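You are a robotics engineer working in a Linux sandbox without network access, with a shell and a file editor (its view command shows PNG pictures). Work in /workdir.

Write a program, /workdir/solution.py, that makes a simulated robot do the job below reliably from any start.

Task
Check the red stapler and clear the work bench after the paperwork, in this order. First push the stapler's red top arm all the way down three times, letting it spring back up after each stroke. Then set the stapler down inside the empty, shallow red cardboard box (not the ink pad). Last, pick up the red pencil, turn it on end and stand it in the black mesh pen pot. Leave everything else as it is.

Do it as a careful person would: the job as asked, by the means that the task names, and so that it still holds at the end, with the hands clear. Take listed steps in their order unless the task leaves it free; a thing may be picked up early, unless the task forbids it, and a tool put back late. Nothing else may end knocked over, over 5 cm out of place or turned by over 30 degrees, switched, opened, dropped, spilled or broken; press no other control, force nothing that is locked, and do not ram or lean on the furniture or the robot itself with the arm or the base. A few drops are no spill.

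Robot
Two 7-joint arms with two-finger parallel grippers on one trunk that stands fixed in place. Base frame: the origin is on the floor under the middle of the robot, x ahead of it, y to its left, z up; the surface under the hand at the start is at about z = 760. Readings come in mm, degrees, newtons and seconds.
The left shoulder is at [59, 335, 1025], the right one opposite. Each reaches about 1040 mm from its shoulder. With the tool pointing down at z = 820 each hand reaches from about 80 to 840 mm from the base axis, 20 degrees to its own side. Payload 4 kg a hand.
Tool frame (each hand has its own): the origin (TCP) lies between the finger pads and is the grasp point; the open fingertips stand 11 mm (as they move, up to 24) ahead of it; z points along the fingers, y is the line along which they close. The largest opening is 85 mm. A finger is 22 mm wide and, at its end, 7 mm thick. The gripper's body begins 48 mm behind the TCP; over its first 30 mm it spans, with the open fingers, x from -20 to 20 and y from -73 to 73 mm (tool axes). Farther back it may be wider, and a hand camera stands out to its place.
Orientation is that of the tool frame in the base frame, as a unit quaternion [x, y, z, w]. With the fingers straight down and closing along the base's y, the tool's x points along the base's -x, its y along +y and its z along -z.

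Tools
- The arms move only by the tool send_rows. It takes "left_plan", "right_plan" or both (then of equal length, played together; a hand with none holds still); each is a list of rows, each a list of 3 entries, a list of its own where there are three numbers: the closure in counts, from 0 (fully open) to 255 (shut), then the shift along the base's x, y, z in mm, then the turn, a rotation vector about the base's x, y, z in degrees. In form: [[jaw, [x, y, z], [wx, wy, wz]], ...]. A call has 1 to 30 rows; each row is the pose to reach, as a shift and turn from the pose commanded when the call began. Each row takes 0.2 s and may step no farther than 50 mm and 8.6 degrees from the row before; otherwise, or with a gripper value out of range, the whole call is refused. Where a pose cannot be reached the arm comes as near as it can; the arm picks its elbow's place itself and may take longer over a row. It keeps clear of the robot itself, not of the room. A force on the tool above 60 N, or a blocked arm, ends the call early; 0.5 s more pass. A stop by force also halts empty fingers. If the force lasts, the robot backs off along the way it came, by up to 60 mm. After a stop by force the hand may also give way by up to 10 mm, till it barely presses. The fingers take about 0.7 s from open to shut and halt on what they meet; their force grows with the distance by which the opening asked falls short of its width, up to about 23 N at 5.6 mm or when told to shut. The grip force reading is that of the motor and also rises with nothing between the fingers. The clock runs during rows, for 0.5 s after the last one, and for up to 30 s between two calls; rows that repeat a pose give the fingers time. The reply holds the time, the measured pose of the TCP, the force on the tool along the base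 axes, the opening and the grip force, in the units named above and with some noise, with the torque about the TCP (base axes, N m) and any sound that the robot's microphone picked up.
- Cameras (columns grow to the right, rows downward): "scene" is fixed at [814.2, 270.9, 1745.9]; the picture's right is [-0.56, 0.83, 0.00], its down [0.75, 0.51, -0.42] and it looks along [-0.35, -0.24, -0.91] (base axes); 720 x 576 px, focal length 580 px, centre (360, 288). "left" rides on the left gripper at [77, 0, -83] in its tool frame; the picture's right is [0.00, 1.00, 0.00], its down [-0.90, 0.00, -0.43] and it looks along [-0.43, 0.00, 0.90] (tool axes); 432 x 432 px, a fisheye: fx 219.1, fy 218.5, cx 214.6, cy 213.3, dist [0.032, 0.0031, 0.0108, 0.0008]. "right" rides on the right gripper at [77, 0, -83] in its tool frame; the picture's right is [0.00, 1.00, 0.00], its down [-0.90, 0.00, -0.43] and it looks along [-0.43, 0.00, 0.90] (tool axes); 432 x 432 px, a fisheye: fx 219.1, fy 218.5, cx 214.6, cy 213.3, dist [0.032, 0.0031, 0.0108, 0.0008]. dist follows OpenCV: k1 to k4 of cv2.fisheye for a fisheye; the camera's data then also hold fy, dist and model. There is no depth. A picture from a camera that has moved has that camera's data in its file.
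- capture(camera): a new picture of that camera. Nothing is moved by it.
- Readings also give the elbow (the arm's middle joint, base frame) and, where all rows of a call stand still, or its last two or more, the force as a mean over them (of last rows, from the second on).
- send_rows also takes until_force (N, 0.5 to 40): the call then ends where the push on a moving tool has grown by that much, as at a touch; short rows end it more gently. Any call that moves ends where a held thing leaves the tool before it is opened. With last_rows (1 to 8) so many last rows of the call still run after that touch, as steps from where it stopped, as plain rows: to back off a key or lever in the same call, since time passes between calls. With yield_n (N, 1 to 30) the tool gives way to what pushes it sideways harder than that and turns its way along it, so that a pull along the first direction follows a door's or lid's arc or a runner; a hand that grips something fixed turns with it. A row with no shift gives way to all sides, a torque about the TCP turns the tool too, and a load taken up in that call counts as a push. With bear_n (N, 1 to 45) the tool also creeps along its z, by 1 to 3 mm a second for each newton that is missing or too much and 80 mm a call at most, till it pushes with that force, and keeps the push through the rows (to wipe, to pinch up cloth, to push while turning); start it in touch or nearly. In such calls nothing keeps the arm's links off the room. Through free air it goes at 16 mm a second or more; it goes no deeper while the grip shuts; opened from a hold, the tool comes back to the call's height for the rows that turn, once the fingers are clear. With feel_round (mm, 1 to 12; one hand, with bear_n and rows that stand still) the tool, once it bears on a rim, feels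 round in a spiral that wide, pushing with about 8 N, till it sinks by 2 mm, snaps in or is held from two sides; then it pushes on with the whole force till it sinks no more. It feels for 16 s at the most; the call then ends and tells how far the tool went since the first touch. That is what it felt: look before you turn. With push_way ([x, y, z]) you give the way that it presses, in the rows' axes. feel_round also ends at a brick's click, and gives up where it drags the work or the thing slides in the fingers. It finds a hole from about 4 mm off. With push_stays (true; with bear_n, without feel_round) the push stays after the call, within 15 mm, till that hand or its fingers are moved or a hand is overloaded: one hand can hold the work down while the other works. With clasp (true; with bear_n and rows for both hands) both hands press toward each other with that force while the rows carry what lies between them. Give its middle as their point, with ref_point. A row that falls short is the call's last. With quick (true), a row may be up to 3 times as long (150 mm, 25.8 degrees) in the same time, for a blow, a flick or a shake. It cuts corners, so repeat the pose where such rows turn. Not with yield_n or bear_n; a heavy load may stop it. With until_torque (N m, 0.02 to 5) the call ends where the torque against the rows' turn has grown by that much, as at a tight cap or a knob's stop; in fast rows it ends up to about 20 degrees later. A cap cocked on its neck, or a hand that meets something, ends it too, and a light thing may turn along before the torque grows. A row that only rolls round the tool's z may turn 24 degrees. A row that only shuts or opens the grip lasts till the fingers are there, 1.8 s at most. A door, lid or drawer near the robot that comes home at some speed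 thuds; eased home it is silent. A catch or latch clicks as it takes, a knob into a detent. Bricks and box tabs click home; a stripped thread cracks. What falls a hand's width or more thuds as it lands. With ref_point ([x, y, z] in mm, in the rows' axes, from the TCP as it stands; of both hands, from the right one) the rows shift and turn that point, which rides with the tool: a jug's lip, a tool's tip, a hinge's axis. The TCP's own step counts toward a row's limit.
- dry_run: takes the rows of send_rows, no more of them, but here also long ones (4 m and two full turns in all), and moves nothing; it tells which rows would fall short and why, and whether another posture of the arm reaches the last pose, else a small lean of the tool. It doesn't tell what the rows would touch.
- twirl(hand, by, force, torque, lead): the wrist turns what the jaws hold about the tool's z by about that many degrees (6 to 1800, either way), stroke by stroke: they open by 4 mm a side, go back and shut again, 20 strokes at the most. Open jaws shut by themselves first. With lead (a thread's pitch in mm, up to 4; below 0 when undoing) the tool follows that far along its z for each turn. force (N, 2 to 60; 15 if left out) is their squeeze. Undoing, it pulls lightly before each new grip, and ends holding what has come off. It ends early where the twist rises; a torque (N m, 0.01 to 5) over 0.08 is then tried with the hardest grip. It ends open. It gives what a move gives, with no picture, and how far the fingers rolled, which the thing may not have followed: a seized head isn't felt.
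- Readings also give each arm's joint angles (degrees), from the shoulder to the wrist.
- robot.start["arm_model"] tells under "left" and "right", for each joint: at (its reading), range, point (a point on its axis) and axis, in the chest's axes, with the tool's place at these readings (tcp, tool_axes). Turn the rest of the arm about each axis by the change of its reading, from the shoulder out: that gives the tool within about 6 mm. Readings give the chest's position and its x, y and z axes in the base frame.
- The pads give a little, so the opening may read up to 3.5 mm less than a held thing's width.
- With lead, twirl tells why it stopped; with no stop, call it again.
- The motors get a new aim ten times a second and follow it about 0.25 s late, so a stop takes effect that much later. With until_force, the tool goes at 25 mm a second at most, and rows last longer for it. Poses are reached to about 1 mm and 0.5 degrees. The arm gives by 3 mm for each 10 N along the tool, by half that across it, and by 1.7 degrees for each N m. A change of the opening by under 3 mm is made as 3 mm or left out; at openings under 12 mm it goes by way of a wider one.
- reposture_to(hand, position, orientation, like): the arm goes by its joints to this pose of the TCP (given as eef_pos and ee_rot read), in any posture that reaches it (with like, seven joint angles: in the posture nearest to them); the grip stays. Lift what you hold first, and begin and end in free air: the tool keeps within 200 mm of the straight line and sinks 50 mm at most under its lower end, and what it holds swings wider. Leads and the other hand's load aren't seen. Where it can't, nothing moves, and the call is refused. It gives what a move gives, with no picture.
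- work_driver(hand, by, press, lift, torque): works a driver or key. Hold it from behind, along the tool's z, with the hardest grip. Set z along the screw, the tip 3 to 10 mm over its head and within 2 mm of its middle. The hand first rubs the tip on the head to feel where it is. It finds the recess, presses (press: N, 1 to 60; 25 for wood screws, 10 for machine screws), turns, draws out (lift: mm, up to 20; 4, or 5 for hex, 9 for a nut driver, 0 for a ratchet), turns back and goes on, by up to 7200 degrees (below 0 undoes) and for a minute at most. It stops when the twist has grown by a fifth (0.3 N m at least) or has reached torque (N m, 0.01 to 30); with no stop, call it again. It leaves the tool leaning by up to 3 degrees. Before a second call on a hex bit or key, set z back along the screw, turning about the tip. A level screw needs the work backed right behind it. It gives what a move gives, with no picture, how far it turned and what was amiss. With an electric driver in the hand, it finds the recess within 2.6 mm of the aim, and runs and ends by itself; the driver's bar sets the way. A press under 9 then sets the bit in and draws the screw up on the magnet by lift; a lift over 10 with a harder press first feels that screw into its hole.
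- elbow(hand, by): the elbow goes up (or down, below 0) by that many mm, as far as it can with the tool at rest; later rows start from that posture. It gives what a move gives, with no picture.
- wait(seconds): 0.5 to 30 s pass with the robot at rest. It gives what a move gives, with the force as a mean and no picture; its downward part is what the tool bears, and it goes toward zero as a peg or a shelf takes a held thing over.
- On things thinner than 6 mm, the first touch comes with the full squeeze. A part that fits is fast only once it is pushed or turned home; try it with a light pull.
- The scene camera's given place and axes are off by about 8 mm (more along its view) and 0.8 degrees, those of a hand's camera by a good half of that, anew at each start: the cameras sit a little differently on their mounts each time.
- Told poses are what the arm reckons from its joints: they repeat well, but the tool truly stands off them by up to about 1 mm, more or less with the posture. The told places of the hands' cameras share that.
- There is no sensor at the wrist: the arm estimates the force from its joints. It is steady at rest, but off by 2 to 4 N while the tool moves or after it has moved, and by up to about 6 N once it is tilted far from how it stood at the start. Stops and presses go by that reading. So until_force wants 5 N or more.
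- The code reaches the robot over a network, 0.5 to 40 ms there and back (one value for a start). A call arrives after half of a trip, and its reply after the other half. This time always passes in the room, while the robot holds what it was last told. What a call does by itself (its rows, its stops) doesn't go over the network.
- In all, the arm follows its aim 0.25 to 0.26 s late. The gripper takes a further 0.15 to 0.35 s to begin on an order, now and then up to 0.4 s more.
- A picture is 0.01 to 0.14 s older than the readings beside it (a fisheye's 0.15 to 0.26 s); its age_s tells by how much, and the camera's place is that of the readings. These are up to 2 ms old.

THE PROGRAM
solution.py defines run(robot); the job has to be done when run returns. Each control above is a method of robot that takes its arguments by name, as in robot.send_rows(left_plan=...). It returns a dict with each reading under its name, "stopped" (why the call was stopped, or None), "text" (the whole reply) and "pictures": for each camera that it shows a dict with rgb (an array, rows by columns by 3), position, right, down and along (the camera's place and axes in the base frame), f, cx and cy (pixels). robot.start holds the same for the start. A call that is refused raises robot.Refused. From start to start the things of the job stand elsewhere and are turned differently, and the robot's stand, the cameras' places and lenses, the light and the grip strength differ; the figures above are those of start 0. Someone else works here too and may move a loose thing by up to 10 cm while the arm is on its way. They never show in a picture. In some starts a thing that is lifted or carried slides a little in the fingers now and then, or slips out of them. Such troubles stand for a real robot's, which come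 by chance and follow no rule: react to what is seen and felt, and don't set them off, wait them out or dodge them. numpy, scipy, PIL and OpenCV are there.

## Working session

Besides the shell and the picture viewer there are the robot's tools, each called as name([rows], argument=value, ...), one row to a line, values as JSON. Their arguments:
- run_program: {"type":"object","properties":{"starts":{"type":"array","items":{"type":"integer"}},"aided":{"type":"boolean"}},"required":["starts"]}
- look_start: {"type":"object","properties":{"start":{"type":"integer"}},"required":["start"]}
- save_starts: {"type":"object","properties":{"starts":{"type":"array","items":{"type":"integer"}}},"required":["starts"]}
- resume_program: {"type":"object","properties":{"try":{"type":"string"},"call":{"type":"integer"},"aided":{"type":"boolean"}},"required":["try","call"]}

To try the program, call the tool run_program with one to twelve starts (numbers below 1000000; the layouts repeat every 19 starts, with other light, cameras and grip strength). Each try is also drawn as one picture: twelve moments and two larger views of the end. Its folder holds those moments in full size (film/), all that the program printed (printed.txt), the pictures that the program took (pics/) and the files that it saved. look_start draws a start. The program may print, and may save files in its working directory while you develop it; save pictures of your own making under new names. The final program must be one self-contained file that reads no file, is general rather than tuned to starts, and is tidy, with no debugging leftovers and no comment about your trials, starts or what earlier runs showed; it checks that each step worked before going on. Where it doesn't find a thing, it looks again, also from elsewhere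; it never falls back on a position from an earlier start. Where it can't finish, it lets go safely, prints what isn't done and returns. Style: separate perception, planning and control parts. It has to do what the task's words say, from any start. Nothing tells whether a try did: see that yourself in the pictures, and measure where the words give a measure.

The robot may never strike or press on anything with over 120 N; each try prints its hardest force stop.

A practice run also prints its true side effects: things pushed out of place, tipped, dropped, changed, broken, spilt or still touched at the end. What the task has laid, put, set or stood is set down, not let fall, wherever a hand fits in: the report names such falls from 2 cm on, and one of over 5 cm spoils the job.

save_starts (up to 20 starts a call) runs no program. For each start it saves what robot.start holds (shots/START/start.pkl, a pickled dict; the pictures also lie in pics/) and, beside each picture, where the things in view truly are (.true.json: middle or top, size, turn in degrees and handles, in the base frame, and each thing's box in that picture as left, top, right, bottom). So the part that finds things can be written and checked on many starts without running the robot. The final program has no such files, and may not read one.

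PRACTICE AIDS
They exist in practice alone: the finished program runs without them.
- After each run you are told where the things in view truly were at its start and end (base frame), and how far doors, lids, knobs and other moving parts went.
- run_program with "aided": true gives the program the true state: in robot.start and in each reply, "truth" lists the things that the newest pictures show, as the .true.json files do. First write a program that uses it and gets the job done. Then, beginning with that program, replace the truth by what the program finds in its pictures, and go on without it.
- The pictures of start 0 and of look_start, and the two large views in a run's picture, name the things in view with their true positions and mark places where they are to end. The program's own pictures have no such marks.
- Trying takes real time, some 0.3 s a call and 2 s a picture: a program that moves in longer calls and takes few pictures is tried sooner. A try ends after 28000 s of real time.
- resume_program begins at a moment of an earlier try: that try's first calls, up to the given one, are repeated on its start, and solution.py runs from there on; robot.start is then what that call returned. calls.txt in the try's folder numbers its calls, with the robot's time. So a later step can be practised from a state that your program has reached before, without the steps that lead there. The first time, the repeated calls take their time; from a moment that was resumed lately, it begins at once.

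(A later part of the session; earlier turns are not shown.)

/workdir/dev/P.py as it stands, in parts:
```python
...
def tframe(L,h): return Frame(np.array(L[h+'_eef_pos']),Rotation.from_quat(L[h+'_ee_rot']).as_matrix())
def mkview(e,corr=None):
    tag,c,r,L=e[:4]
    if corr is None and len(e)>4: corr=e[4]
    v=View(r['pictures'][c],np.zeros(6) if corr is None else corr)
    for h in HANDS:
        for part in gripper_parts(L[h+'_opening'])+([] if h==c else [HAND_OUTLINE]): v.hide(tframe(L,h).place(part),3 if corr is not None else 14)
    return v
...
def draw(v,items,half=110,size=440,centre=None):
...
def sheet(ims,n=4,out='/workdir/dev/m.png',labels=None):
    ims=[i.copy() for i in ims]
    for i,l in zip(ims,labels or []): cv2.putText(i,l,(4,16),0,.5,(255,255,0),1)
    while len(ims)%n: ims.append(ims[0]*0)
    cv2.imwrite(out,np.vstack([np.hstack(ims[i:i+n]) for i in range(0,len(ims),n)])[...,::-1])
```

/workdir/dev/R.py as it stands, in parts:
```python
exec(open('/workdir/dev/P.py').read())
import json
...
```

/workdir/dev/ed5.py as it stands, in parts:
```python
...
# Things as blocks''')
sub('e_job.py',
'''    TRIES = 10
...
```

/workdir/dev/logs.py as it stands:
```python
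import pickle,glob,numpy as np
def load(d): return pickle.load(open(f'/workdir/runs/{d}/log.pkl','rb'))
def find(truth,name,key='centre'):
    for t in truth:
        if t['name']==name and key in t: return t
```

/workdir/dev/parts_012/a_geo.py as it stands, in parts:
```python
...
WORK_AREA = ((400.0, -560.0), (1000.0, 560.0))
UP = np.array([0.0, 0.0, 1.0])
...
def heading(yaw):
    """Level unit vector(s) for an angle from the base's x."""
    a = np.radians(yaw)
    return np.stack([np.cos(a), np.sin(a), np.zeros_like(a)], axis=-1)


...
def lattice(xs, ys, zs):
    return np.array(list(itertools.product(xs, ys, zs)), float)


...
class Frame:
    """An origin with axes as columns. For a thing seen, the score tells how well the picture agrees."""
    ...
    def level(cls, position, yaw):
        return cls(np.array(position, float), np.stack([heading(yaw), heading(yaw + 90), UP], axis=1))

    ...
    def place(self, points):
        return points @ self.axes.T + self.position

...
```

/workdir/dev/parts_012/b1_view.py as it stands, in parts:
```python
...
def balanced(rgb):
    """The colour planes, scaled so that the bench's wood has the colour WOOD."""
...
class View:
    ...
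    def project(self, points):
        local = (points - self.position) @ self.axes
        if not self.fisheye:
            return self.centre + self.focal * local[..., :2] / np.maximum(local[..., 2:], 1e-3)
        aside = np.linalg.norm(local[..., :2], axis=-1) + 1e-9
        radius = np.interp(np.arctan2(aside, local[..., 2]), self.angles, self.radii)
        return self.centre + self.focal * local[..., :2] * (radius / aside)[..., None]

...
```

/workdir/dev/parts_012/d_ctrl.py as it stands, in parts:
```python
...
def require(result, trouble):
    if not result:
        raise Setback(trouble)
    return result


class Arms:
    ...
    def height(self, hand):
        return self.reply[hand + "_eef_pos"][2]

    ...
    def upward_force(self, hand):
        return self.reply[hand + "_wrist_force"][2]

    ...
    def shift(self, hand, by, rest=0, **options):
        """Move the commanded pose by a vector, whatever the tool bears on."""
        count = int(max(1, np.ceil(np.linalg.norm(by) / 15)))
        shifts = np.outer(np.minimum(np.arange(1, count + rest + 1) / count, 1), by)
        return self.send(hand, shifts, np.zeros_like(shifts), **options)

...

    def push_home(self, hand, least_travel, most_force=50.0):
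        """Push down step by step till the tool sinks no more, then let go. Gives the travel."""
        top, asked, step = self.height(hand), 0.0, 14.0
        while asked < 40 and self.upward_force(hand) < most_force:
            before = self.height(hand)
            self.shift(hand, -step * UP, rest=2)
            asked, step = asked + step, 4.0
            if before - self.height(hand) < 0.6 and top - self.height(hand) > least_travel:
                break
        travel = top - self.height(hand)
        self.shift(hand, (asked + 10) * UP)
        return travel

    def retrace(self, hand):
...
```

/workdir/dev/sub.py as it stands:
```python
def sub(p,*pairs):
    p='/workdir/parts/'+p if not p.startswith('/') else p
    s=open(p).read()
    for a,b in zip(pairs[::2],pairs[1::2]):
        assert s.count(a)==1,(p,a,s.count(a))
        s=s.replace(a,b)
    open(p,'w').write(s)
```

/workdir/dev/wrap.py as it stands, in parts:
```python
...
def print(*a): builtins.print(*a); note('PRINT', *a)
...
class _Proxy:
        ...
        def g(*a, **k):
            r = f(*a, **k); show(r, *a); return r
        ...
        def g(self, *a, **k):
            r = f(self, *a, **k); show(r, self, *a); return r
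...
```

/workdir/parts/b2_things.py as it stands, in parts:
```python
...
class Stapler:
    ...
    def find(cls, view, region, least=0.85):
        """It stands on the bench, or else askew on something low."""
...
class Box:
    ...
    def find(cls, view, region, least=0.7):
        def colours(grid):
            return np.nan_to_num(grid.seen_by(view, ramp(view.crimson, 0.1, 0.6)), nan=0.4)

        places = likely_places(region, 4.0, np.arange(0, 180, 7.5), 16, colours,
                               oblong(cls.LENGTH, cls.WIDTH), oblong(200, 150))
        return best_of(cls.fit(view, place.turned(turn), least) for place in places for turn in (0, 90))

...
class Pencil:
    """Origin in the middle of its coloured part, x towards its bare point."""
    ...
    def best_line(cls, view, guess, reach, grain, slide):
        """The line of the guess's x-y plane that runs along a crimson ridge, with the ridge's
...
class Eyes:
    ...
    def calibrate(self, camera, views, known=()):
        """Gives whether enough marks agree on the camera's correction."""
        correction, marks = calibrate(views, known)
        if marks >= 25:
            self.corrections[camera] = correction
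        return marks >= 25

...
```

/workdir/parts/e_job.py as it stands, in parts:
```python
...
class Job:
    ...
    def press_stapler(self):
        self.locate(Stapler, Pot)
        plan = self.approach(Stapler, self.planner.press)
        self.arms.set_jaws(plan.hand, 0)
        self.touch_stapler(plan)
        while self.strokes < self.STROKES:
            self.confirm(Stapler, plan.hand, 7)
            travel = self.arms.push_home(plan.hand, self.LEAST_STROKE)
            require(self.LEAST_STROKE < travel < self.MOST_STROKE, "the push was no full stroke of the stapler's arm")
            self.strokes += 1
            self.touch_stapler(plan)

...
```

```bash
cd /workdir; cat dev/n.sh; echo ---33; grep -n "" runs/013_start33/notes.txt | sed -n '/plan press/,/box_stapler/p' | cut -c1-190 | head -70
```

```text
#!/bin/bash
# n.sh run from-pattern count
sed 's/ *q\[[^]]*\]//; s/stopped in row [0-9]* ([a-z]* hand): the force on the tool changed.*\[/TOUCH [/; s/  */ /g' runs/$1/notes.txt | awk -v p="$2" '$0~p{f=1} f' | grep -v "\[park\]\|plan reach\| pic " | cut -c1-140 | head -${3:-100}
---33
42:     plan press right 1.2
43:#25 55.4 r 14 [ 694.2 -188.2  900.3] F[-1.8  1.3  1.2] op 85.1 q[  6  55 -17  47  14  79 146]   [approach]
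44:#26 pic 8 right press_stapler/approach
45:     keep  stapler 0.95 at [ 694.8 -189.2  760. ] yaw -15 ERR [-0.8 -1.4  0.   0.1]
46:     plan press right 0.8
47:#27 57.7 r 2 [ 694.2 -188.3  900.5] F[-2.   1.2  1.3] op 0.0 q[  6  55 -17  47  14  79 146]   [press_stapler]
48:#28 59.0 r 4 [ 738.2 -200.7  863. ] F[-2.  -0.3  1.1] op 0.0 q[  7  65 -16  32  14  84 150]   [touch_stapler]
49:#29 60.8 r 3g [ 738.5 -201.   842.5] F[-0.8  0.2  0.8] op 0.0 q[  7  66 -16  34  15  81 149] stopped in row 3 (right hand): the force on the tool changed by as much as was asked; the   [t
50:#30 pic 9 right press_stapler/confirm
51:     unmoved True stapler 0.99 at [ 696.4 -189.   757.5] yaw -15 ERR [ 0.6 -0.9 -2.5 -0.1] was [ 694.8 -189.2  760. ]
52:#31 62.0 r 3 [ 739.2 -201.   840. ] F[-4.3 -0.8 15.7] op 0.0 q[  7  66 -16  35  15  80 149]   [press_stapler]
53:#32 63.1 r 3 [ 739.8 -201.2  838.5] F[-3.9 -0.5 18.7] op 0.0 q[  7  66 -16  35  15  80 149]   [press_stapler]
54:#33 64.2 r 3 [ 740.2 -201.2  836.7] F[-3.4  0.2 22.2] op 0.0 q[  6  66 -16  35  15  79 149]   [press_stapler]
55:#34 65.4 r 3 [ 740.8 -201.5  835.2] F[-4.4 -0.4 24.3] op 0.0 q[  6  66 -16  35  15  79 149]   [press_stapler]
56:#35 66.5 r 3 [ 741.1 -201.4  833.3] F[-5.2 -1.7 26.1] op 0.0 q[  6  66 -16  36  15  79 149]   [press_stapler]
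57:#36 67.7 r 3 [ 741.6 -201.6  831.3] F[-5.7 -2.6 28.8] op 0.0 q[  6  66 -16  36  15  79 149]   [press_stapler]
58:#37 68.8 r 3 [ 742.1 -201.6  829.8] F[-7.1 -2.5 31.3] op 0.0 q[  6  66 -16  36  15  79 149]   [press_stapler]
59:#38 69.9 r 3 [ 742.5 -201.8  828.1] F[-6.3 -3.3 33.7] op 0.0 q[  6  66 -16  36  15  78 149]   [press_stapler]
60:#39 71.2 r 4 [ 738.1 -200.2  851.6] F[-1.6 -0.5 -1.6] op 0.0 q[  7  65 -16  34  15  82 149]   [press_stapler]
61:#40 72.4 r 3 [ 738.2 -201.1  863.3] F[-0.7 -1.  -0.2] op 0.0 q[  7  65 -16  32  15  84 150]   [touch_stapler]
62:#41 74.1 r 3g [ 738.7 -201.9  842.5] F[-1.1 -0.1  2.5] op 0.0 q[  7  66 -16  34  15  81 149] stopped in row 3 (right hand): the force on the tool changed by as much as was asked; the   [t
63:#42 pic 10 right press_stapler/confirm
64:     unmoved True stapler 0.98 at [ 696.8 -189.   757.7] yaw -15 ERR [ 1.1 -0.7 -2.3 -0. ] was [ 694.8 -189.2  760. ]
65:#43 75.3 r 3 [ 740.1 -201.5  840. ] F[-4.2 -1.9 16.5] op 0.0 q[  7  66 -16  35  15  80 149]   [press_stapler]
66:#44 76.5 r 3 [ 740.5 -201.8  838.6] F[-4.3 -0.5 18.2] op 0.0 q[  6  66 -16  35  15  80 149]   [press_stapler]
67:#45 77.6 r 3 [ 740.9 -202.   836.9] F[-5.1 -1.4 20.6] op 0.0 q[  6  66 -16  35  15  80 149]   [press_stapler]
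68:#46 78.7 r 3 [ 741.4 -202.1  835.5] F[-4.  -0.8 23. ] op 0.0 q[  6  66 -16  35  15  79 149]   [press_stapler]
69:#47 79.9 r 3 [ 741.8 -202.4  833.4] F[-4.1 -2.  23.6] op 0.0 q[  6  66 -16  35  15  79 149]   [press_stapler]
70:#48 81.0 r 3 [ 742.3 -202.6  831.6] F[-5.5 -3.4 27.7] op 0.0 q[  6  66 -16  35  15  79 149]   [press_stapler]
71:#49 82.2 r 3 [ 742.5 -202.2  829.9] F[-6.1 -3.  31. ] op 0.0 q[  6  66 -16  36  15  78 149]   [press_stapler]
72:#50 83.3 r 3 [ 743.  -202.5  828.2] F[-7.  -2.9 34. ] op 0.0 q[  6  66 -16  36  15  78 149]   [press_stapler]
73:#51 84.6 r 4 [ 738.4 -201.6  851.7] F[-0.5 -0.7  0.3] op 0.0 q[  7  65 -16  34  15  82 149]   [press_stapler]
74:#52 85.8 r 3 [ 737.9 -200.7  864.4] F[-1.2  0.1 -1. ] op 0.0 q[  7  65 -16  31  15  85 150]   [touch_stapler]
75:#53 87.5 r 3g [ 738.6 -201.1  842.4] F[-1.6  0.2  2.9] op 0.0 q[  7  66 -16  33  15  82 150] stopped in row 3 (right hand): the force on the tool changed by as much as was asked; the   [t
76:#54 pic 11 right press_stapler/confirm
77:     unmoved True stapler 0.98 at [ 696.6 -188.8  757.7] yaw -15 ERR [ 0.8 -0.7 -2.3 -0. ] was [ 694.8 -189.2  760. ]
78:#55 88.7 r 3 [ 739.7 -201.1  839.9] F[-4.6 -2.8 14.9] op 0.0 q[  6  66 -16  34  15  81 149]   [press_stapler]
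79:#56 89.8 r 3 [ 740.1 -201.2  838.4] F[-5.4 -2.5 18.5] op 0.0 q[  6  66 -16  34  15  81 149]   [press_stapler]
80:#57 91.0 r 3 [ 740.7 -201.3  836.6] F[-4.6 -3.2 20.8] op 0.0 q[  6  66 -16  34  15  80 149]   [press_stapler]
81:#58 92.1 r 3 [ 741.  -201.5  834.9] F[-5.1 -1.5 24. ] op 0.0 q[  6  66 -16  34  15  80 149]   [press_stapler]
82:#59 93.2 r 3 [ 741.5 -201.6  833.3] F[-5.3 -1.6 25.6] op 0.0 q[  6  66 -16  34  15  80 149]   [press_stapler]
83:#60 94.4 r 3 [ 741.9 -201.7  831.5] F[-5.8 -2.2 29.6] op 0.0 q[  6  67 -16  35  15  80 149]   [press_stapler]
84:#61 95.5 r 3 [ 742.  -201.6  829.7] F[-6.9 -2.4 32.9] op 0.0 q[  6  67 -16  34  15  80 149]   [press_stapler]
85:#62 96.7 r 3 [ 742.7 -201.8  828. ] F[-7.4 -3.3 34.3] op 0.0 q[  6  67 -16  35  15  79 149]   [press_stapler]
86:#63 98.0 r 4 [ 738.5 -200.9  852.6] F[-0.9  0.  -1.2] op 0.0 q[  7  66 -16  33  15  83 150]   [press_stapler]
87:#64 99.1 r 3 [ 737.9 -200.7  862.1] F[-2.2 -0.5  0.9] op 0.0 q[  7  65 -16  33  15  83 149]   [touch_stapler]
88:#65 100.9 r 3g [ 738.6 -200.7  842.6] F[-0.6  0.   3.1] op 0.0 q[  7  66 -16  35  15  81 149] stopped in row 3 (right hand): the force on the tool changed by as much as was asked; the   [
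89:#66 103.0 r 8 [ 738.6 -200.9  949.6] F[-0.7  0.   0. ] op 0.0 q[  9  65 -16  15  15 100 152]   [park]
90:#67 105.0 r 2 [ 738.1 -200.6  949.4] F[-0.7  0.6  0.3] op 85.1 q[  9  65 -16  15  15 100 152]   [park]
91:     plan reach right 4.8
92:#68 108.6 r 14 [ 400.2 -399.7 1060.1] F[-1.7  1.   0.6] op 85.1 q[-17   6  -5  98   0  76 102]   [park]
93:#69 pic 12 scene box_stapler/locate
```

```bash
cd /workdir; echo ---34; grep -E "calibrate |PRINT" runs/013_start34/notes.txt; grep -A28 "plan move_pencil" runs/013_start34/notes.txt | cut -c1-170 | head -44; echo ---21; grep -B3 -A1 standing_in runs/013_start21/notes.txt | cut -c1-170; echo; grep -h standing_in runs/013*/notes.txt | tr -d '\n'; echo; grep -h "unmoved False" runs/013*/notes.txt
```

```text
---34
     calibrate left True [ 0.7  0.5  6.5 -0.  -0.3  0.1]
     calibrate right False None
PRINT Trying to calibrate the cameras: the right camera sees too few marks on the bench.
     calibrate left True [ 1.2 -0.   6.3 -0.1 -0.3 -0. ]
     calibrate right True [-1.1 -2.1 -6.1  0.4 -0.1  0.2]
     calibrate scene True [-3.2 -2.8 10.5  0.6 -0.6 -0.4]
PRINT Trying to stand the pencil in the pot: the pencil does not stay in one place.
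PRINT Trying to stand the pencil in the pot: the pencil does not stay in one place.
PRINT Trying to stand the pencil in the pot: the pencil does not stay in one place.
PRINT Trying to stand the pencil in the pot: the pencil does not stay in one place.
PRINT The job is done.
     plan move_pencil right 4.5
     plan move_pencil right 4.5
#156 226.4 r 13 [465.4 -96.7 894.2] F[-0.4 -0.2 -0.1] op 85.1 q[ 21  31 -13  95   8  54  30]   [approach]
#157 pic 34 right pot_pencil/pick_pencil/approach
     keep  pencil 0.88 at [463.3 -97.4 764. ] yaw 66 ERR [ 24.2   0.6   0.  179.9]
     plan move_pencil right 4.1
#158 230.0 r 13 [464.1 -96.7 893.5] F[-0.4 -1.3 -1.3] op 85.1 q[ 38  30  13  96  -9  54 -58]   [approach]
#159 232.9 r 12 [463.6 -97.4 894. ] F[-1.2 -0.8 -0.2] op 85.1 q[  52   33   34   97  -21   57 -125]   [approach]
#160 pic 35 right pot_pencil/pick_pencil/approach
     keep  pencil 0.87 at [481.2 -55.3 764. ] yaw -114 ERR [-21.6  -0.2   0.    0.4]
     plan move_pencil right 3.4
#161 236.5 r 13 [473.4 -73.9 893.8] F[ 0.  -2.3 -1.4] op 85.1 q[ 36  32   6  92  -4  56 -41]   [approach]
#162 239.4 r 12 [481.3 -55.3 895. ] F[ 0.3 -1.5 -1.2] op 85.1 q[ 25  35 -13  88   9  58  26]   [approach]
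#163 pic 36 right pot_pencil/pick_pencil/approach
     keep  pencil 0.89 at [464.5 -95.5 764. ] yaw 66 ERR [  22.     0.9    0.  -180. ]
     plan move_pencil right 4.0
#164 243.0 r 13 [471.4 -77.2 894.3] F[-0.1 -1.  -1.1] op 85.1 q[ 40  32  13  93  -9  56 -59]   [approach]
#165 245.9 r 12 [464.7 -95.9 893.7] F[ 0.1 -1.1 -1.3] op 85.1 q[  52   33   34   97  -21   57 -125]   [approach]
#166 pic 37 right pot_pencil/pick_pencil/approach
     keep  pencil 0.95 at [474.1 -71.8 764. ] yaw -114 ERR [-3.6  0.   0.   0.4]
     plan move_pencil right 3.4
PRINT Trying to stand the pencil in the pot: the pencil does not stay in one place.
#167 247.7 r 4 [465.  -96.6 950.5] F[-0.8 -1.2 -0.5] op 85.1 q[  53   29   36   92  -18   65 -127]   [park]
     plan reach right 1.2
#168 251.1 r 14 [ 430.1 -259.9 1009. ] F[ 0.7 -1.1 -0.4] op 85.1 q[ 25  12  17 101  -4  68 -11]   [park]
#169 254.4 r 14 [ 399.5 -399.4 1060. ] F[-0.5 -1.5 -2. ] op 85.1 q[  2   5  16  98  -2  76 104]   [park]
#170 pic 38 scene pot_pencil/locate
     keep  stapler 0.76 at [554.8 413.4 760. ] yaw 130 ERR [-0.4  0.5 -4.  -0.5]
     keep  red card box 0.94 at [555.7 412.1 758.6] yaw 131 ERR [ 1.2 -0.1  0.  -0.2]
     keep  pen pot 0.89 at [770.1 200.5 760. ] yaw 0 ERR [-0.5  0.1  0.   0. ]
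     keep  pencil 0.97 at [474.6 -75.2 764. ] yaw -113 ERR [-0.7  1.9  0.   0.6]
     plan view_pot left 0.4
#171 258.5 l 13 [765.9 204.2 991.7] F[-1.   1.3  0. ] op 85.1 q[ -5  40  -9  73 -31  40  60]   [look_into_pot]
#172 pic 39 left pot_pencil/look_into_pot
     plan reach left 0.3
#173 261.7 l 13 [ 399.9  400.4 1060.4] F[-0.1 -0.2  0. ] op 85.1 q[-20   6  -9  98   1  76 101]   [park]
     keep  pen pot 0.89 at [770.8 198.8 760. ] yaw 0 ERR [1.2 0.8 0.  0. ]
     pens 255
#174 pic 40 scene pot_pencil/bring_pencil_within_reach/locate
     keep  stapler 0.78 at [554.8 413.4 760. ] yaw 131 ERR [-0.3  0.5 -4.  -0.5]
     keep  red card box 0.94 at [555.7 412.1 758.6] yaw 131 ERR [ 1.1 -0.1  0.  -0.2]
     keep  pen pot 0.89 at [770.1 200.5 760. ] yaw 0 ERR [-0.5  0.1  0.   0. ]
     keep  pencil 0.97 at [474.6 -75.2 764. ] yaw -114 ERR [-0.7  1.9  0.   0.4]
     plan move_pencil right 3.0
---21
     plan reach left 0.2
#147 250.4 l 14 [ 399.4  399.9 1060.2] F[ 1.4 -2.4 -1.6] op 85.1 q[-11   5   0  98   0  76 102]   [park]
     keep  pen pot 0.89 at [820.6 200.2 760. ] yaw 0 ERR [-0.2  0.6  0.   0. ]
     standing_in 0.63
PRINT Trying to stand the pencil in the pot: the pencil is not seen in the pot.
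--
     plan reach left 0.2
#151 258.2 l 14 [ 399.9  400.2 1059.8] F[ 0.6 -2.1  0.1] op 85.1 q[-10   6   2  98   0  76 102]   [park]
     keep  pen pot 0.86 at [820.7 200.3 760. ] yaw 0 ERR [-0.3  0.7  0.   0. ]
     standing_in 0.90
PRINT The job is done.

     standing_in 0.96     standing_in 0.63     standing_in 0.90     standing_in 0.00     standing_in 1.00     standing_in 1.00     standing_in 1.00     standing_in 0.00     standing_in 1.00     standing_in 1.00     standing_in 0.00     standing_in 0.99     standing_in 0.98     standing_in 1.00     standing_in 0.99     standing_in 1.00
     unmoved False pencil 0.00 at [ 533.4 -337.9  764. ] yaw -162 ERR [ -6.6  50.6   0.  178.2] tilt 36 was [ 555.3 -325.3  764. ]
     unmoved False stapler 0.14 at [ 654.  -173.5  762. ] yaw -13 ERR [45.5  0.3  2.   2.2] was [ 695.5 -189.4  760. ]
```

```bash
cd /workdir; cat > dev/u6.py <<'E'
import glob,re
for f in sorted(glob.glob('/workdir/runs/0[01][0-9]_*/notes.txt')):
    if f.split('/')[-2]<'009' : continue
    L=open(f).read().split('\n'); out=[]; cur=None
    for l in L:
        m=re.match(r'#\d+ [\d.]+ \w (\w+) \[ *(\S+) +(\S+) +(\S+?) *\] F\[ *(\S+) +(\S+) +(\S+?) *\].*\[(\w*)\]?$',l)
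        if 'press_stapler/confirm' in l: cur=[]; out.append(cur)
        elif m and cur is not None:
            if m[1]=='3' and 'press_stapler]' in l and float(m[7])>8: cur.append((float(m[4]),float(m[7])))
            else: cur=None
    print(f.split('/')[-2].ljust(12),' | '.join('n%d z%.1f d%.1f,%.1f F%.0f,%.0f,%.0f'%(len(c),c[-1][0],c[-3][0]-c[-2][0],c[-2][0]-c[-1][0],c[0][1],c[-2][1],c[-1][1]) for c in out if len(c)>2))
E
python dev/u6.py
```

```text
009_start1   n8 z826.8 d1.4,0.0 F17,32,38 | n8 z826.5 d1.2,0.0 F17,32,37 | n8 z826.5 d1.4,0.1 F14,31,37
009_start10  n7 z826.7 d2.4,0.1 F14,26,31 | n7 z827.0 d2.0,0.3 F13,24,30 | n7 z826.9 d2.2,0.3 F13,26,30
009_start2   n6 z827.2 d1.7,0.1 F14,26,33 | n6 z827.2 d2.1,0.1 F15,28,34 | n6 z827.2 d2.1,0.1 F16,26,32
009_start3   n7 z827.0 d1.5,0.1 F13,26,31 | n7 z827.2 d1.7,0.0 F13,26,30 | n7 z826.8 d2.1,0.1 F12,25,30
009_start4   n8 z828.0 d1.4,0.1 F16,34,40 | n8 z827.9 d1.2,0.1 F16,34,40 | n8 z827.7 d1.1,0.1 F15,35,41
009_start9   n8 z826.9 d1.6,0.5 F16,33,37 | n8 z826.8 d2.4,0.5 F15,32,37 | n8 z827.2 d1.9,0.4 F16,32,37
010_start10  n7 z827.1 d2.0,0.5 F13,25,29 | n7 z826.8 d2.4,0.4 F13,25,30 | n7 z826.8 d2.4,0.3 F13,25,29
010_start11  n6 z827.0 d2.2,0.0 F17,29,35 | n6 z826.9 d2.0,0.1 F17,28,36 | n6 z827.0 d1.7,0.0 F18,29,35
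010_start14  n7 z827.2 d1.7,0.3 F12,24,30 | n7 z827.1 d2.1,0.4 F13,23,27 | n8 z826.8 d0.9,0.1 F11,29,35
010_start15  n7 z827.1 d0.8,0.1 F12,26,32 | n7 z827.3 d1.0,0.1 F12,26,32 | n7 z827.3 d1.2,0.0 F13,27,33
010_start16  n8 z826.1 d2.3,0.9 F14,30,32 | n8 z825.7 d2.2,1.5 F14,30,32 | n8 z826.3 d2.6,0.9 F14,30,32
010_start17  n7 z827.6 d0.9,0.1 F14,26,31 | n7 z827.4 d1.2,0.1 F12,24,29 | n7 z827.2 d1.1,0.1 F12,26,32
010_start4   n8 z828.2 d1.3,0.0 F16,35,43 | n8 z828.2 d1.3,0.0 F16,36,40 | n8 z828.1 d0.7,0.1 F17,35,43
010_start6   n8 z827.6 d0.9,0.0 F15,31,38 | n8 z827.3 d1.1,0.1 F14,30,38 | n8 z827.6 d0.7,0.1 F13,31,37
010_start7   n7 z827.1 d1.0,0.0 F17,36,43 | n7 z827.2 d0.8,0.1 F16,36,43 | n7 z826.9 d0.7,0.0 F17,35,41
010_start9   n8 z827.1 d2.3,0.3 F15,33,37 | n8 z827.1 d1.5,0.7 F17,32,36 | n8 z827.1 d1.8,0.5 F16,32,37
011_start16  
013_start18  n8 z826.6 d2.1,0.0 F12,25,30 | n8 z826.5 d2.2,0.2 F11,25,29 | n8 z826.3 d2.1,1.0 F11,23,26
013_start21  n7 z828.1 d0.9,0.1 F16,34,39 | n7 z827.8 d1.4,0.1 F17,31,38 | n7 z827.9 d1.2,0.0 F16,32,38
013_start23  n8 z827.1 d1.5,0.1 F15,34,39 | n8 z826.8 d1.6,0.0 F16,34,40 | n8 z826.7 d1.5,0.0 F14,32,38
013_start25  n6 z827.6 d2.6,0.0 F13,23,28 | n6 z827.5 d2.6,0.5 F12,22,28 | n6 z827.8 d2.3,0.3 F13,22,27
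013_start26  n7 z827.1 d2.6,0.3 F18,36,40 | n7 z826.8 d2.2,0.4 F19,35,42 | n8 z826.3 d0.7,0.1 F19,42,47
013_start28  n8 z827.3 d1.5,1.8 F16,33,35 | n8 z827.3 d1.9,1.5 F15,33,36 | n8 z827.3 d1.8,1.5 F16,33,36
013_start29  n8 z826.3 d2.0,1.6 F15,30,33 | n8 z825.9 d1.7,2.3 F15,30,33 | n8 z825.6 d2.2,1.7 F14,31,35
013_start30  n6 z827.0 d1.1,0.0 F18,32,38 | n6 z826.6 d1.8,0.1 F17,30,38 | n6 z826.5 d1.9,0.1 F17,30,36
013_start33  n8 z828.1 d1.5,1.7 F16,31,34 | n8 z828.2 d1.7,1.7 F16,31,34 | n8 z828.0 d1.8,1.7 F15,33,34
013_start34  n8 z827.8 d1.5,0.2 F16,33,38 | n8 z827.6 d2.1,0.1 F15,32,38 | n8 z827.6 d2.0,0.1 F15,32,38
013_start36  n8 z827.3 d0.6,0.0 F15,32,39 | n8 z827.0 d1.3,0.0 F14,31,37 | n8 z826.9 d1.3,0.0 F15,31,36
013_start39  n8 z826.7 d1.9,0.2 F14,30,36 | n8 z826.4 d1.9,0.5 F15,32,36 | n8 z826.4 d2.1,0.3 F15,31,36
```

```bash
cd /workdir; cat > dev/u7.py <<'E'
exec(open('/workdir/dev/P.py').read())
L=load('013_start34'); ims=[];lab=[]
for i in (34,35,36,37):
    v=mkview(L[i]); f=Pencil.find(v,WORK_AREA); ims.append(draw(v,[(Pencil,f)],half=110)); lab.append(str(i))
    line,h,c=Pencil.best_line(v,Pencil.best_line(v,f,10,1.,25)[0],2.0,0.25,35); print(i,f.yaw); print((h[::4]*100).round()); print((c[::4]*100).round())
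L=load('013_start21')
for e in [e for e in L if 'look_into_pot' in e[0]][-2:]:
    v=mkview(e); f=Frame(*e[5]['pen pot']); ims.append(draw(v,[(Pot,f)],half=70)); lab.append('21 pot')
L=load('013_start34')
for i in (3,4): ims.append(cv2.resize(L[i][2]['pictures']['right']['rgb'],(440,440))); lab.append('34 cal')
sheet(ims,labels=lab)
E
python dev/u7.py
```

```text
34 65.94193915433546
[  1.  -0.  -0.  -1.  -1.  -4.  -5. -10. -11. -10.  -5.  -3.   2.  -1.   3.  41.  60.  62.  61.  70.  72.  70.  76.  73.  75.  77.  77.  76.  78.  77.  74.  75.  74.  72.  70.  71.  74.  74.  73.
  75.  74.  72.  69.  72.  74.  70.  68.  68.  52.  34.  35.  36.  33.  24. -10. -19. -29. -27.]
[-35. -37. -38. -40. -39. -39. -37. -40. -38. -36. -32. -29. -24. -24. -17.  20.  36.  41.  42.  48.  51.  50.  53.  52.  53.  55.  55.  55.  54.  53.  51.  52.  52.  52.  50.  51.  53.  54.  52.
  52.  52.  48.  47.  49.  50.  47.  45.  44.  29.  12.  12.  13.  13.  10. -14. -15. -22. -27.]
35 -113.61114491230364
[  0.  -1.  -0.   0.  -0.   1.  -1.  -3.  -4.   1.  23.  42.  42.  38.  36.  35.  58.  64.  64.  68.  67.  65.  67.  68.  71.  70.  68.  68.  64.  63.  61.  61.  58.  54.  56.  54.  54.  54.  52.
  48.  51.  53.  59.  62.  58.  54.  57.  60.  59.   9.  -5.  -4.  -5.   2.  -6. -13.  -7. -16.]
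[-30. -30. -30. -29. -29. -28. -29. -31. -32. -29.  -6.  15.  15.  13.  11.  11.  36.  42.  43.  45.  45.  44.  45.  46.  50.  49.  49.  50.  48.  47.  46.  46.  45.  43.  44.  43.  45.  45.  44.
  41.  41.  43.  46.  48.  46.  45.  47.  46.  44.  -5. -28. -25. -23. -18. -26. -35. -31. -42.]
36 66.0314632998405
[ -0.  -1.  -1.   0.  -0.  -3.  -7. -12. -12. -11.  -5.  -1.   0.   2.  12.  47.  68.  71.  73.  73.  71.  72.  73.  71.  73.  72.  71.  73.  71.  70.  72.  75.  71.  73.  75.  78.  81.  81.  80.
  80.  81.  78.  78.  78.  78.  77.  78.  76.  51.  34.  35.  36.  37.  35.   9.  -1.  -2.  -4.]
[-40. -39. -40. -40. -41. -42. -43. -44. -42. -41. -37. -33. -32. -30. -20.  17.  39.  42.  43.  45.  44.  46.  46.  46.  46.  46.  46.  48.  45.  45.  46.  47.  45.  46.  46.  47.  51.  51.  50.
  52.  52.  50.  51.  50.  51.  51.  52.  51.  26.   8.   9.  11.  12.  10. -18. -28. -29. -30.]
37 -113.61114491230364
[ -0.   0.   0.  -1.   0.   0.  -2.  -2.  -2.   2.  24.  40.  39.  34.  30.  36.  57.  62.  63.  64.  65.  64.  64.  64.  66.  66.  66.  66.  64.  63.  61.  61.  58.  58.  57.  56.  56.  53.  54.
  54.  55.  61.  66.  62.  57.  55.  62.  67.  57.   5.  -5.  -6.  -2.   0.  -8. -11.  -5. -30.]
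[-31. -31. -30. -30. -29. -29. -29. -30. -30. -27.  -4.  13.  13.   8.   6.  12.  33.  39.  39.  41.  41.  41.  42.  42.  45.  46.  46.  46.  44.  43.  43.  43.  41.  40.  41.  41.  42.  41.  40.
  39.  40.  44.  47.  43.  41.  40.  45.  45.  39. -15. -28. -28. -26. -25. -34. -41. -34. -61.]
```

View /workdir/dev/m.png

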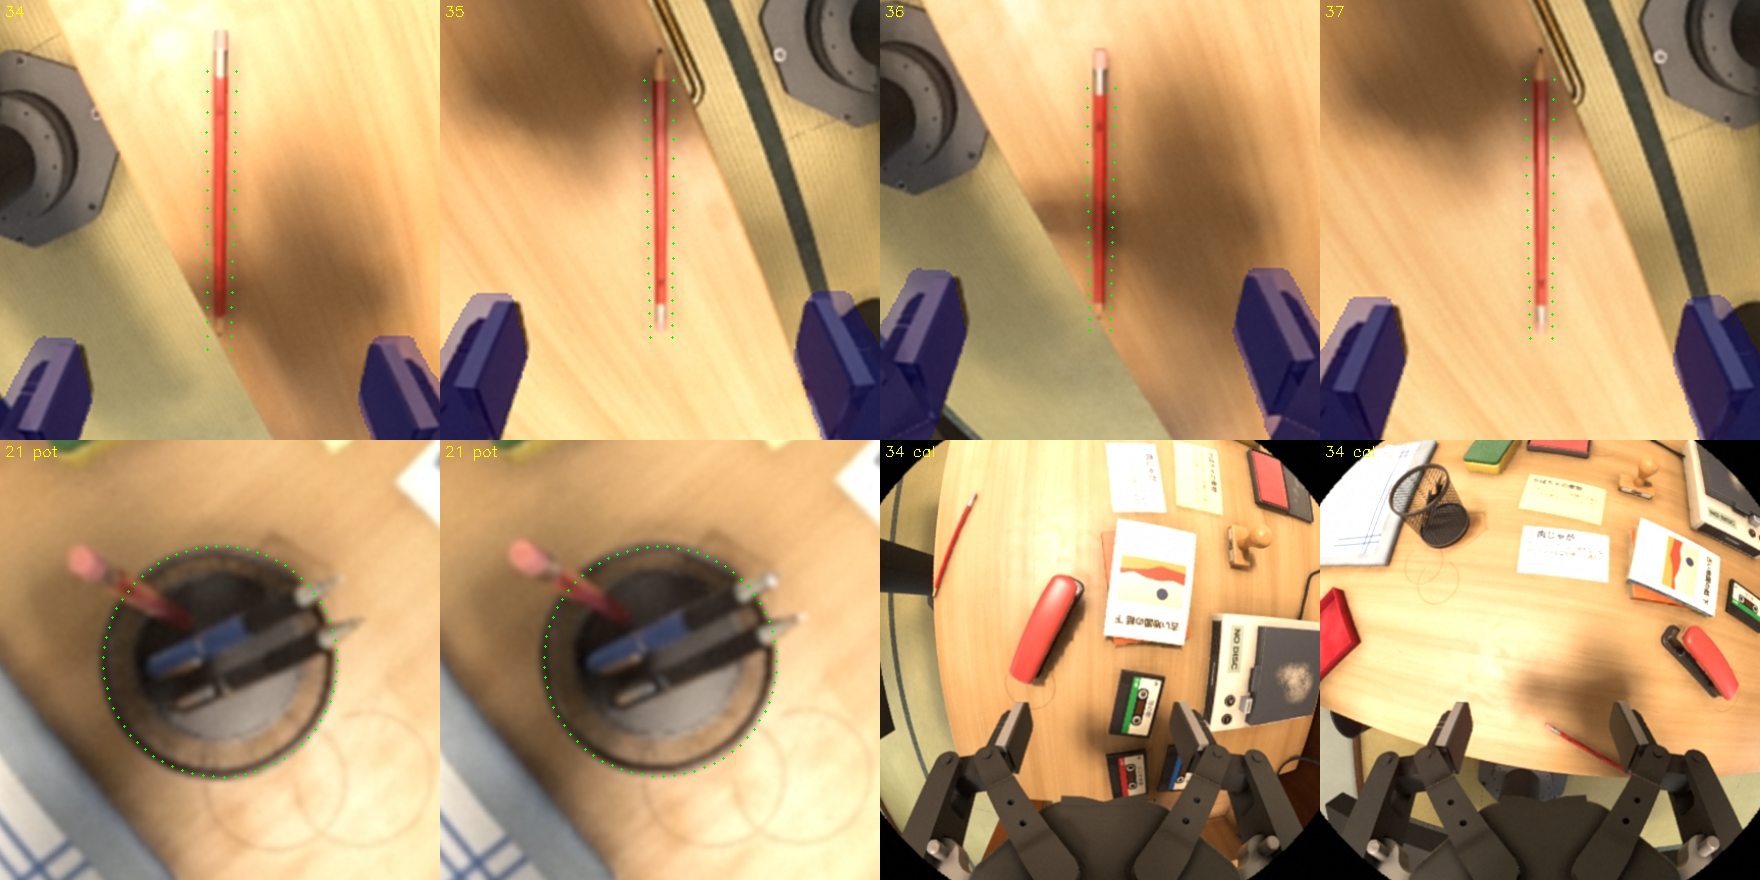

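```bash
cd /workdir/dev; python - <<'E'
from sub import sub
sub('d_ctrl.py','''    def push_home(self, hand, least_travel, most_force=50.0):
        """Push down step by step till the tool sinks no more, then let go. Gives the travel."""
        top, asked, step = self.height(hand), 0.0, 14.0
        while asked < 40 and self.upward_force(hand) < most_force:
            before = self.height(hand)
            self.shift(hand, -step * UP, rest=2)
            asked, step = asked + step, 4.0
            if before - self.height(hand) < 0.6 and top - self.height(hand) > least_travel:
                break
        travel = top - self.height(hand)
        self.shift(hand, (asked + 10) * UP)
        return travel
''','''    def push_home(self, hand, least_travel, most_travel, most_force=50.0):
        """Push down step by step till the tool sinks no more, then let go. Gives whether it met
        a stop within that range of travel."""
        top, asked, step, stopped = self.height(hand), 0.0, 14.0, False
        while not stopped and asked < 80 and top - self.height(hand) < most_travel:
            before = self.height(hand)
            self.shift(hand, -step * UP, rest=2)
            asked, step = asked + step, 4.0
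            at_rest = before - self.height(hand) < 0.6 and top - self.height(hand) > least_travel
            stopped = at_rest or self.upward_force(hand) > most_force
        travel = top - self.height(hand)
        self.shift(hand, (asked + 10) * UP)
        return stopped and least_travel < travel < most_travel
''')
sub('e_job.py','''            travel = self.arms.push_home(plan.hand, self.LEAST_STROKE)
            require(self.LEAST_STROKE < travel < self.MOST_STROKE, "the push was no full stroke of the stapler's arm")
''','''            require(self.arms.push_home(plan.hand, self.LEAST_STROKE, self.MOST_STROKE),
                    "the push was no full stroke of the stapler's arm")
''')
E
cat > u8.py <<'E'
# cache pencil profiles with the truth
exec(open('/workdir/dev/P.py').read())
from multiprocessing import Pool
def f(r):
    out=[]; L=load(r)
    for i,e in enumerate(L):
        t=find(e[2].get('truth',[]),'pencil')
        if not t or t['centre'][2]>766 or len(e)<6 or e[4] is None: continue
        kind='scene' if e[1]=='scene' else 'look' if 'pencil' in e[0] and e[0].endswith('approach') else 'confirm' if 'pencil' in e[0] and e[0].endswith('confirm') else None
        if not kind: continue
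        v=mkview(e); y=t['yaw']; g=Frame.level(np.array(t['centre'])-6.5*heading(y),y)
        if kind=='confirm' and np.linalg.norm(tframe(e[3],e[1]).position-g.position)>70: continue
        line=Pencil.best_line(v,g,10,1.,60)[0]; line,h,c=Pencil.best_line(v,line,2.,.25,60)
        px=v.project(line.place(lattice(np.arange(len(h)+1)-len(h)/2,(0,),(0,))))
        out.append((r,i,kind,h,c,np.linalg.norm(np.diff(px,axis=0),axis=1)))
    return out
runs=[r.split('/')[-2] for r in sorted(glob.glob('/workdir/runs/0[01][0-9]_*/log.pkl')) if r.split('/')[-2]>='008']
with Pool(6) as p: D=sum(p.map(f,runs),[])
pickle.dump(D,open('/workdir/dev/prof.pkl','wb')); print(len(D))
import warnings; warnings.simplefilter('ignore')
for k in ('scene','look','confirm'):
    H=np.array([d[3] for d in D if d[2]==k]); C=np.array([d[4] for d in D if d[2]==k]); print(k,len(H))
    idx=np.r_[48:96:4,140,208:244:4]; print(' mm',idx-60)
    for q in (5,50,95): print(' h',q,(np.nanpercentile(H,q,axis=0)[idx]*100).round().astype(int))
    for q in (5,50,95): print(' c',q,(np.nanpercentile(C,q,axis=0)[idx]*100).round().astype(int))
E
python u8.py
```

```text
329
scene 225
 mm [-12  -8  -4   0   4   8  12  16  20  24  28  32  80 148 152 156 160 164 168 172 176 180]
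 h 5 [-26  -4  -4  14  31  32  22  21  20  33  43  44  34  32  34  29   4 -12 -10  -9  -4 -11]
 h 50 [-1 -1  1 23 47 47 33 31 29 47 67 68 67 68 68 60 17 -4 -4 -4  1 -1]
 h 95 [ 3  3  5 37 59 68 48 40 39 73 86 86 84 86 86 79 37  3  3  8  5  2]
 c 5 [-68 -62 -61 -40   2   6  -9 -16 -15   3  13  10   0   2   2   0 -32 -47 -47 -47 -49 -53]
 c 50 [-42 -41 -40 -12  14  13   0  -3  -4  17  39  41  38  39  39  29 -17 -42 -43 -43 -38 -41]
 c 95 [-24 -24 -18   8  24  22  14  12  12  33  51  51  52  48  49  43  -2 -28 -28 -27 -21 -23]
look 62
 mm [-12  -8  -4   0   4   8  12  16  20  24  28  32  80 148 152 156 160 164 168 172 176 180]
 h 5 [ -8 -12  -9  -1  22  34  27  23  20  32  43  51  60  57  61  36  -5 -15 -13  -8  -6 -13]
 h 50 [-2 -2 -1 16 51 51 37 32 32 49 78 81 78 75 74 69 20 -3 -3 -3 -1 -2]
 h 95 [ 2  2  3 43 70 70 50 39 39 75 90 92 90 89 88 88 59 11  5  6  4  1]
 c 5 [-59 -57 -56 -29  -2   9 -10 -14 -12   5  16  21  42  36  38  20 -29 -47 -47 -46 -45 -48]
 c 50 [-38 -37 -36 -19  14  16   7   1   1  19  45  47  46  46  44  39 -13 -37 -42 -38 -37 -40]
 c 95 [-25 -27 -23  -1  27  28  15  13  10  40  53  54  53  50  51  50  18 -23 -22 -24 -25 -31]
confirm 42
 mm [-12  -8  -4   0   4   8  12  16  20  24  28  32  80 148 152 156 160 164 168 172 176 180]
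 h 5 [ -5  -9  -6  12  19   6  -1  -4  -3  -1  16  20  41  20  21   9 -12 -11  -9  -3  -3 -11]
 h 50 [-1  1  6 52 53 54 40 22 24 27 64 73 74 62 61 56 16  6  2  5  1 -1]
 h 95 [ 5  9 44 74 71 70 66 48 59 69 84 92 92 90 91 84 58 49 32 19 19  8]
 c 5 [-50 -49 -48  -2   3  -1  -8 -28 -28 -27  -4  23  30  18  12 -11 -43 -45 -46 -43 -44 -46]
 c 50 [-39 -37 -21  13  19  18   8  -5  -6   1  31  41  42  30  29  23 -10 -27 -32 -29 -33 -37]
 c 95 [ -7  -2  14  38  37  38  34  12  27  43  48  53  53  57  57  44  22  13  -1  -5  -6 -18]
```

```bash
cd /workdir/dev; cat > u9.py <<'E'
import pickle,numpy as np,collections
D=pickle.load(open('prof.pkl','rb'))
ramp=lambda v,a,b: np.clip((v-a)/(b-a),0,1)
mm=np.arange(161); FER=(np.abs(mm-17)<=7).astype(float)
def old(h,c,w,sh):
    ridge,red=ramp(h,.1,.3),ramp(c,0,.25)
    return np.array([np.correlate(w*np.nan_to_num(ridge-.5),1-f)-np.correlate(w*np.nan_to_num(red,nan=.5),f)-.05*abs(sh)-d for f,d in((FER,0),(FER[::-1],1.5))])
def mk(level,er,fe,pen,doubt):
    T=np.interp(mm,(9,11,22,24),(er,fe,fe,1))
    def new(h,c,w,sh):
        x=ramp(h,0,level)
        return np.array([np.correlate(w*np.nan_to_num(x),t)-.5*np.correlate(w*np.isfinite(x),t*t)-pen*abs(sh)-d for t,d in((T,0),(T[::-1],doubt))])
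    return new
for name,fn in [('old',old)]+[(str(a),mk(*a)) for a in [(.6,.75,.45,.02,.5),(.6,.8,.5,.02,.3),(.7,.7,.45,.02,.5),(.5,.9,.6,.02,.3),(.6,.75,.45,.05,1),(.65,.7,.4,.02,.3)]]:
    R=collections.defaultdict(list)
    for r,i,k,h,c,w in D:
        if np.isfinite(h[60:221]).mean()<.85: continue
        for off in ((-15,0,15) if k!='confirm' else (0,)):
            for flip in ((0,1) if k!='confirm' else (0,)):
                s=slice(35+off,246+off); a=[x[s][::-1] if flip else x[s] for x in (h,c,w/w[s].mean())]
                sh=np.arange(-25,26); m=fn(*a,sh); f,j=np.unravel_index(m.argmax(),m.shape)
                R[k].append((off+sh[j]*(-1 if flip else 1),f!=flip,r,i))
    print(name)
    for k,x in R.items():
        e=np.array([a[0] for a in x]); print('   ',k,len(x),'med %.0f p95 %.0f'%(np.median(e),np.percentile(abs(e),95)),'off>8:',(abs(e)>8).sum(),'flips',sum(a[1] for a in x),sorted({(a[2][2:],a[3]) for a in x if abs(a[0])>8 or a[1]})[:6])
E
python u9.py
```

```text
old
    scene 1350 med -1 p95 22 off>8: 69 flips 125 [('0_start9', 7), ('0_start9', 12), ('0_start9', 19), ('0_start9', 21), ('3_start18', 7), ('3_start18', 12)]
    look 372 med 0 p95 24 off>8: 59 flips 33 [('3_start34', 34), ('3_start34', 35), ('3_start34', 36), ('3_start34', 37), ('3_start34', 41), ('3_start34', 42)]
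    confirm 42 med -2 p95 5 off>8: 0 flips 9 [('0_start10', 29), ('0_start16', 41), ('0_start7', 25), ('1_start16', 14), ('1_start16', 19), ('3_start18', 29)]
(0.6, 0.75, 0.45, 0.02, 0.5)
    scene 1350 med 0 p95 2 off>8: 0 flips 102 [('0_start9', 7), ('0_start9', 12), ('0_start9', 19), ('0_start9', 21), ('1_start16', 12), ('1_start16', 15)]
    look 372 med 0 p95 3 off>8: 0 flips 6 [('8_start1', 35)]
    confirm 42 med -2 p95 4 off>8: 0 flips 0 []
(0.6, 0.8, 0.5, 0.02, 0.3)
    scene 1350 med 0 p95 2 off>8: 0 flips 103 [('0_start9', 7), ('0_start9', 12), ('0_start9', 19), ('0_start9', 21), ('1_start16', 12), ('1_start16', 15)]
    look 372 med 0 p95 3 off>8: 0 flips 6 [('8_start1', 35)]
    confirm 42 med -2 p95 4 off>8: 0 flips 0 []
(0.7, 0.7, 0.45, 0.02, 0.5)
    scene 1350 med 0 p95 2 off>8: 0 flips 102 [('0_start9', 7), ('0_start9', 12), ('0_start9', 19), ('0_start9', 21), ('1_start16', 12), ('1_start16', 15)]
    look 372 med 0 p95 3 off>8: 0 flips 6 [('8_start1', 35)]
    confirm 42 med -2 p95 4 off>8: 0 flips 1 [('3_start39', 29)]
(0.5, 0.9, 0.6, 0.02, 0.3)
    scene 1350 med 0 p95 2 off>8: 0 flips 96 [('0_start9', 7), ('0_start9', 12), ('0_start9', 19), ('0_start9', 21), ('1_start16', 12), ('1_start16', 15)]
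    look 372 med 0 p95 3 off>8: 0 flips 6 [('8_start1', 35)]
    confirm 42 med -2 p95 4 off>8: 0 flips 0 []
(0.6, 0.75, 0.45, 0.05, 1)
    scene 1350 med 0 p95 2 off>8: 0 flips 117 [('0_start9', 7), ('0_start9', 12), ('0_start9', 19), ('0_start9', 21), ('1_start16', 12), ('1_start16', 15)]
    look 372 med 0 p95 3 off>8: 0 flips 6 [('8_start1', 35)]
    confirm 42 med -2 p95 4 off>8: 0 flips 0 []
(0.65, 0.7, 0.4, 0.02, 0.3)
    scene 1350 med 0 p95 2 off>8: 0 flips 111 [('0_start9', 7), ('0_start9', 12), ('0_start9', 19), ('0_start9', 21), ('1_start16', 12), ('1_start16', 15)]
    look 372 med 0 p95 3 off>8: 0 flips 6 [('8_start1', 35)]
    confirm 42 med -2 p95 4 off>8: 0 flips 0 []
```

```bash
cd /workdir/dev; cat > u10.py <<'E'
exec(open('/workdir/dev/P.py').read())
from multiprocessing import Pool
def f(r):
    L=load(r); out=''
    for mode in ('red','green','mean'):
        known=[]; o=''
        for cam in ('left','right','scene'):
            es=[e for e in L if e[1]==cam and e[0].startswith('calibrate')][:3 if cam!='scene' else 1]
            vs=[mkview(e[:4]) for e in es]
            for v in vs:
                R,G,B=balanced(v.picture['rgb'])
                v.brightness=np.log({'red':R,'green':G,'mean':(R+G+B)/3}[mode]+.08)
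            c,m=calibrate(vs,known if cam=='scene' else ()); known+=vs
            o+=' %3d'%m+('(%4.1f)'%c[2])
        out+=' |'+o
    return r.ljust(12)+out
runs=[r.split('/')[-2] for r in sorted(glob.glob('/workdir/runs/01[03]_*/log.pkl'))]
with Pool(6) as p:
    for l in p.map(f,runs): print(l)
E
OMP_NUM_THREADS=1 python u10.py
```

```text
010_start10  | 137( 2.5) 181(-9.9) 262( 9.8) | 147( 2.9) 209(-10.0) 289( 8.2) | 140( 2.9) 229(-9.9) 298( 8.8)
010_start11  | 217( 0.9) 149(-7.3) 326( 7.2) | 212( 0.8) 172(-7.0) 321( 6.3) | 228( 0.8) 173(-7.2) 356( 6.6)
010_start14  | 169(-1.0) 140( 0.7) 344( 2.1) | 199(-1.1) 177( 0.7) 372( 2.2) | 171(-1.1) 193( 0.6) 366( 2.0)
010_start15  | 226(-2.0) 156( 4.6) 332(-1.5) | 259(-2.0) 162( 4.7) 344(-1.4) | 253(-2.0) 162( 4.6) 365(-1.6)
010_start16  | 107( 5.1) 193(-5.4) 209( 9.9) | 138( 5.1) 238(-5.4) 254(10.6) | 140( 5.1) 219(-5.4) 289(10.0)
010_start17  | 218(-8.8) 179(-0.8) 215( 1.1) | 214(-8.8) 200(-0.8) 229( 0.9) | 226(-8.8) 197(-0.8) 226( 0.5)
010_start4   | 178( 9.5) 163( 6.3) 266(-9.5) | 189( 9.6) 189( 6.3) 302(-7.9) | 189( 9.5) 186( 6.3) 309(-8.0)
010_start6   | 216( 1.4) 152( 7.2) 358(-5.3) | 221( 1.6) 172( 7.2) 380(-5.4) | 231( 1.5) 168( 7.1) 389(-5.0)
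010_start7   | 248( 4.7) 180(-0.9) 255(11.1) | 234( 4.9) 219(-0.7) 237(10.9) | 242( 4.8) 214(-0.8) 247(10.5)
010_start9   | 206(-6.8) 196( 4.8) 358(-4.3) | 213(-7.1) 197( 4.8) 385(-4.9) | 204(-6.9) 205( 4.8) 379(-5.0)
013_start18  |  44( 1.9) 175(-10.1)  96(-9.1) |  94( 0.8) 205(-10.3) 134(-5.9) |  78( 1.0) 207(-10.3) 146(-5.3)
013_start21  | 141( 9.3) 100( 1.1) 136( 5.1) | 218( 9.5) 122( 1.6) 213( 4.3) | 195( 9.2) 144( 1.2) 205( 5.4)
013_start23  |  91( 4.1)  82(-2.1) 174( 1.7) | 140( 4.1) 140(-3.1) 283( 1.8) | 152( 4.3) 135(-2.8) 283( 1.7)
013_start25  | 213(-2.0) 173( 1.8) 252( 1.0) | 231(-2.0) 187( 1.8) 283( 1.6) | 221(-2.0) 181( 1.8) 299( 1.4)
013_start26  | 250( 1.0) 191( 8.2) 191(12.6) | 253( 1.1) 216( 8.1) 203(12.2) | 263( 1.1) 216( 8.1) 228(12.8)
013_start28  | 130( 4.0) 163( 3.7) 190(14.2) | 169( 3.9) 206( 3.9) 254(13.9) | 149( 3.9) 197( 3.9) 266(14.5)
013_start29  | 135( 3.7) 159(-6.1) 185(17.7) | 140( 3.2) 193(-6.0) 208(16.0) | 162( 3.4) 195(-5.8) 190(16.7)
013_start30  | 168(-0.2) 170( 0.6)  82(20.8) | 187( 0.1) 184( 0.5)  76(19.4) | 199(-0.2) 190( 0.5) 162(22.4)
013_start33  | 171(-4.6) 144(-2.9) 174(15.7) | 199(-4.3) 151(-2.9) 204(12.6) | 185(-4.5) 157(-2.9) 187(15.5)
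013_start34  |  91( 6.5)  23(-2.7) 117(10.2) | 173( 6.3)  42(-2.3) 176(11.1) | 172( 6.4)  35(-2.3) 187(12.4)
013_start36  | 195(-2.6) 197( 3.7) 373(20.3) | 204(-2.6) 204( 3.7) 353(18.8) | 206(-2.6) 219( 3.7) 363(19.9)
013_start39  | 172(-4.7)  59( 1.6) 241( 6.5) | 177(-4.8) 116( 1.6) 260(12.2) | 186(-4.8)  99( 1.7) 261(11.1)
```

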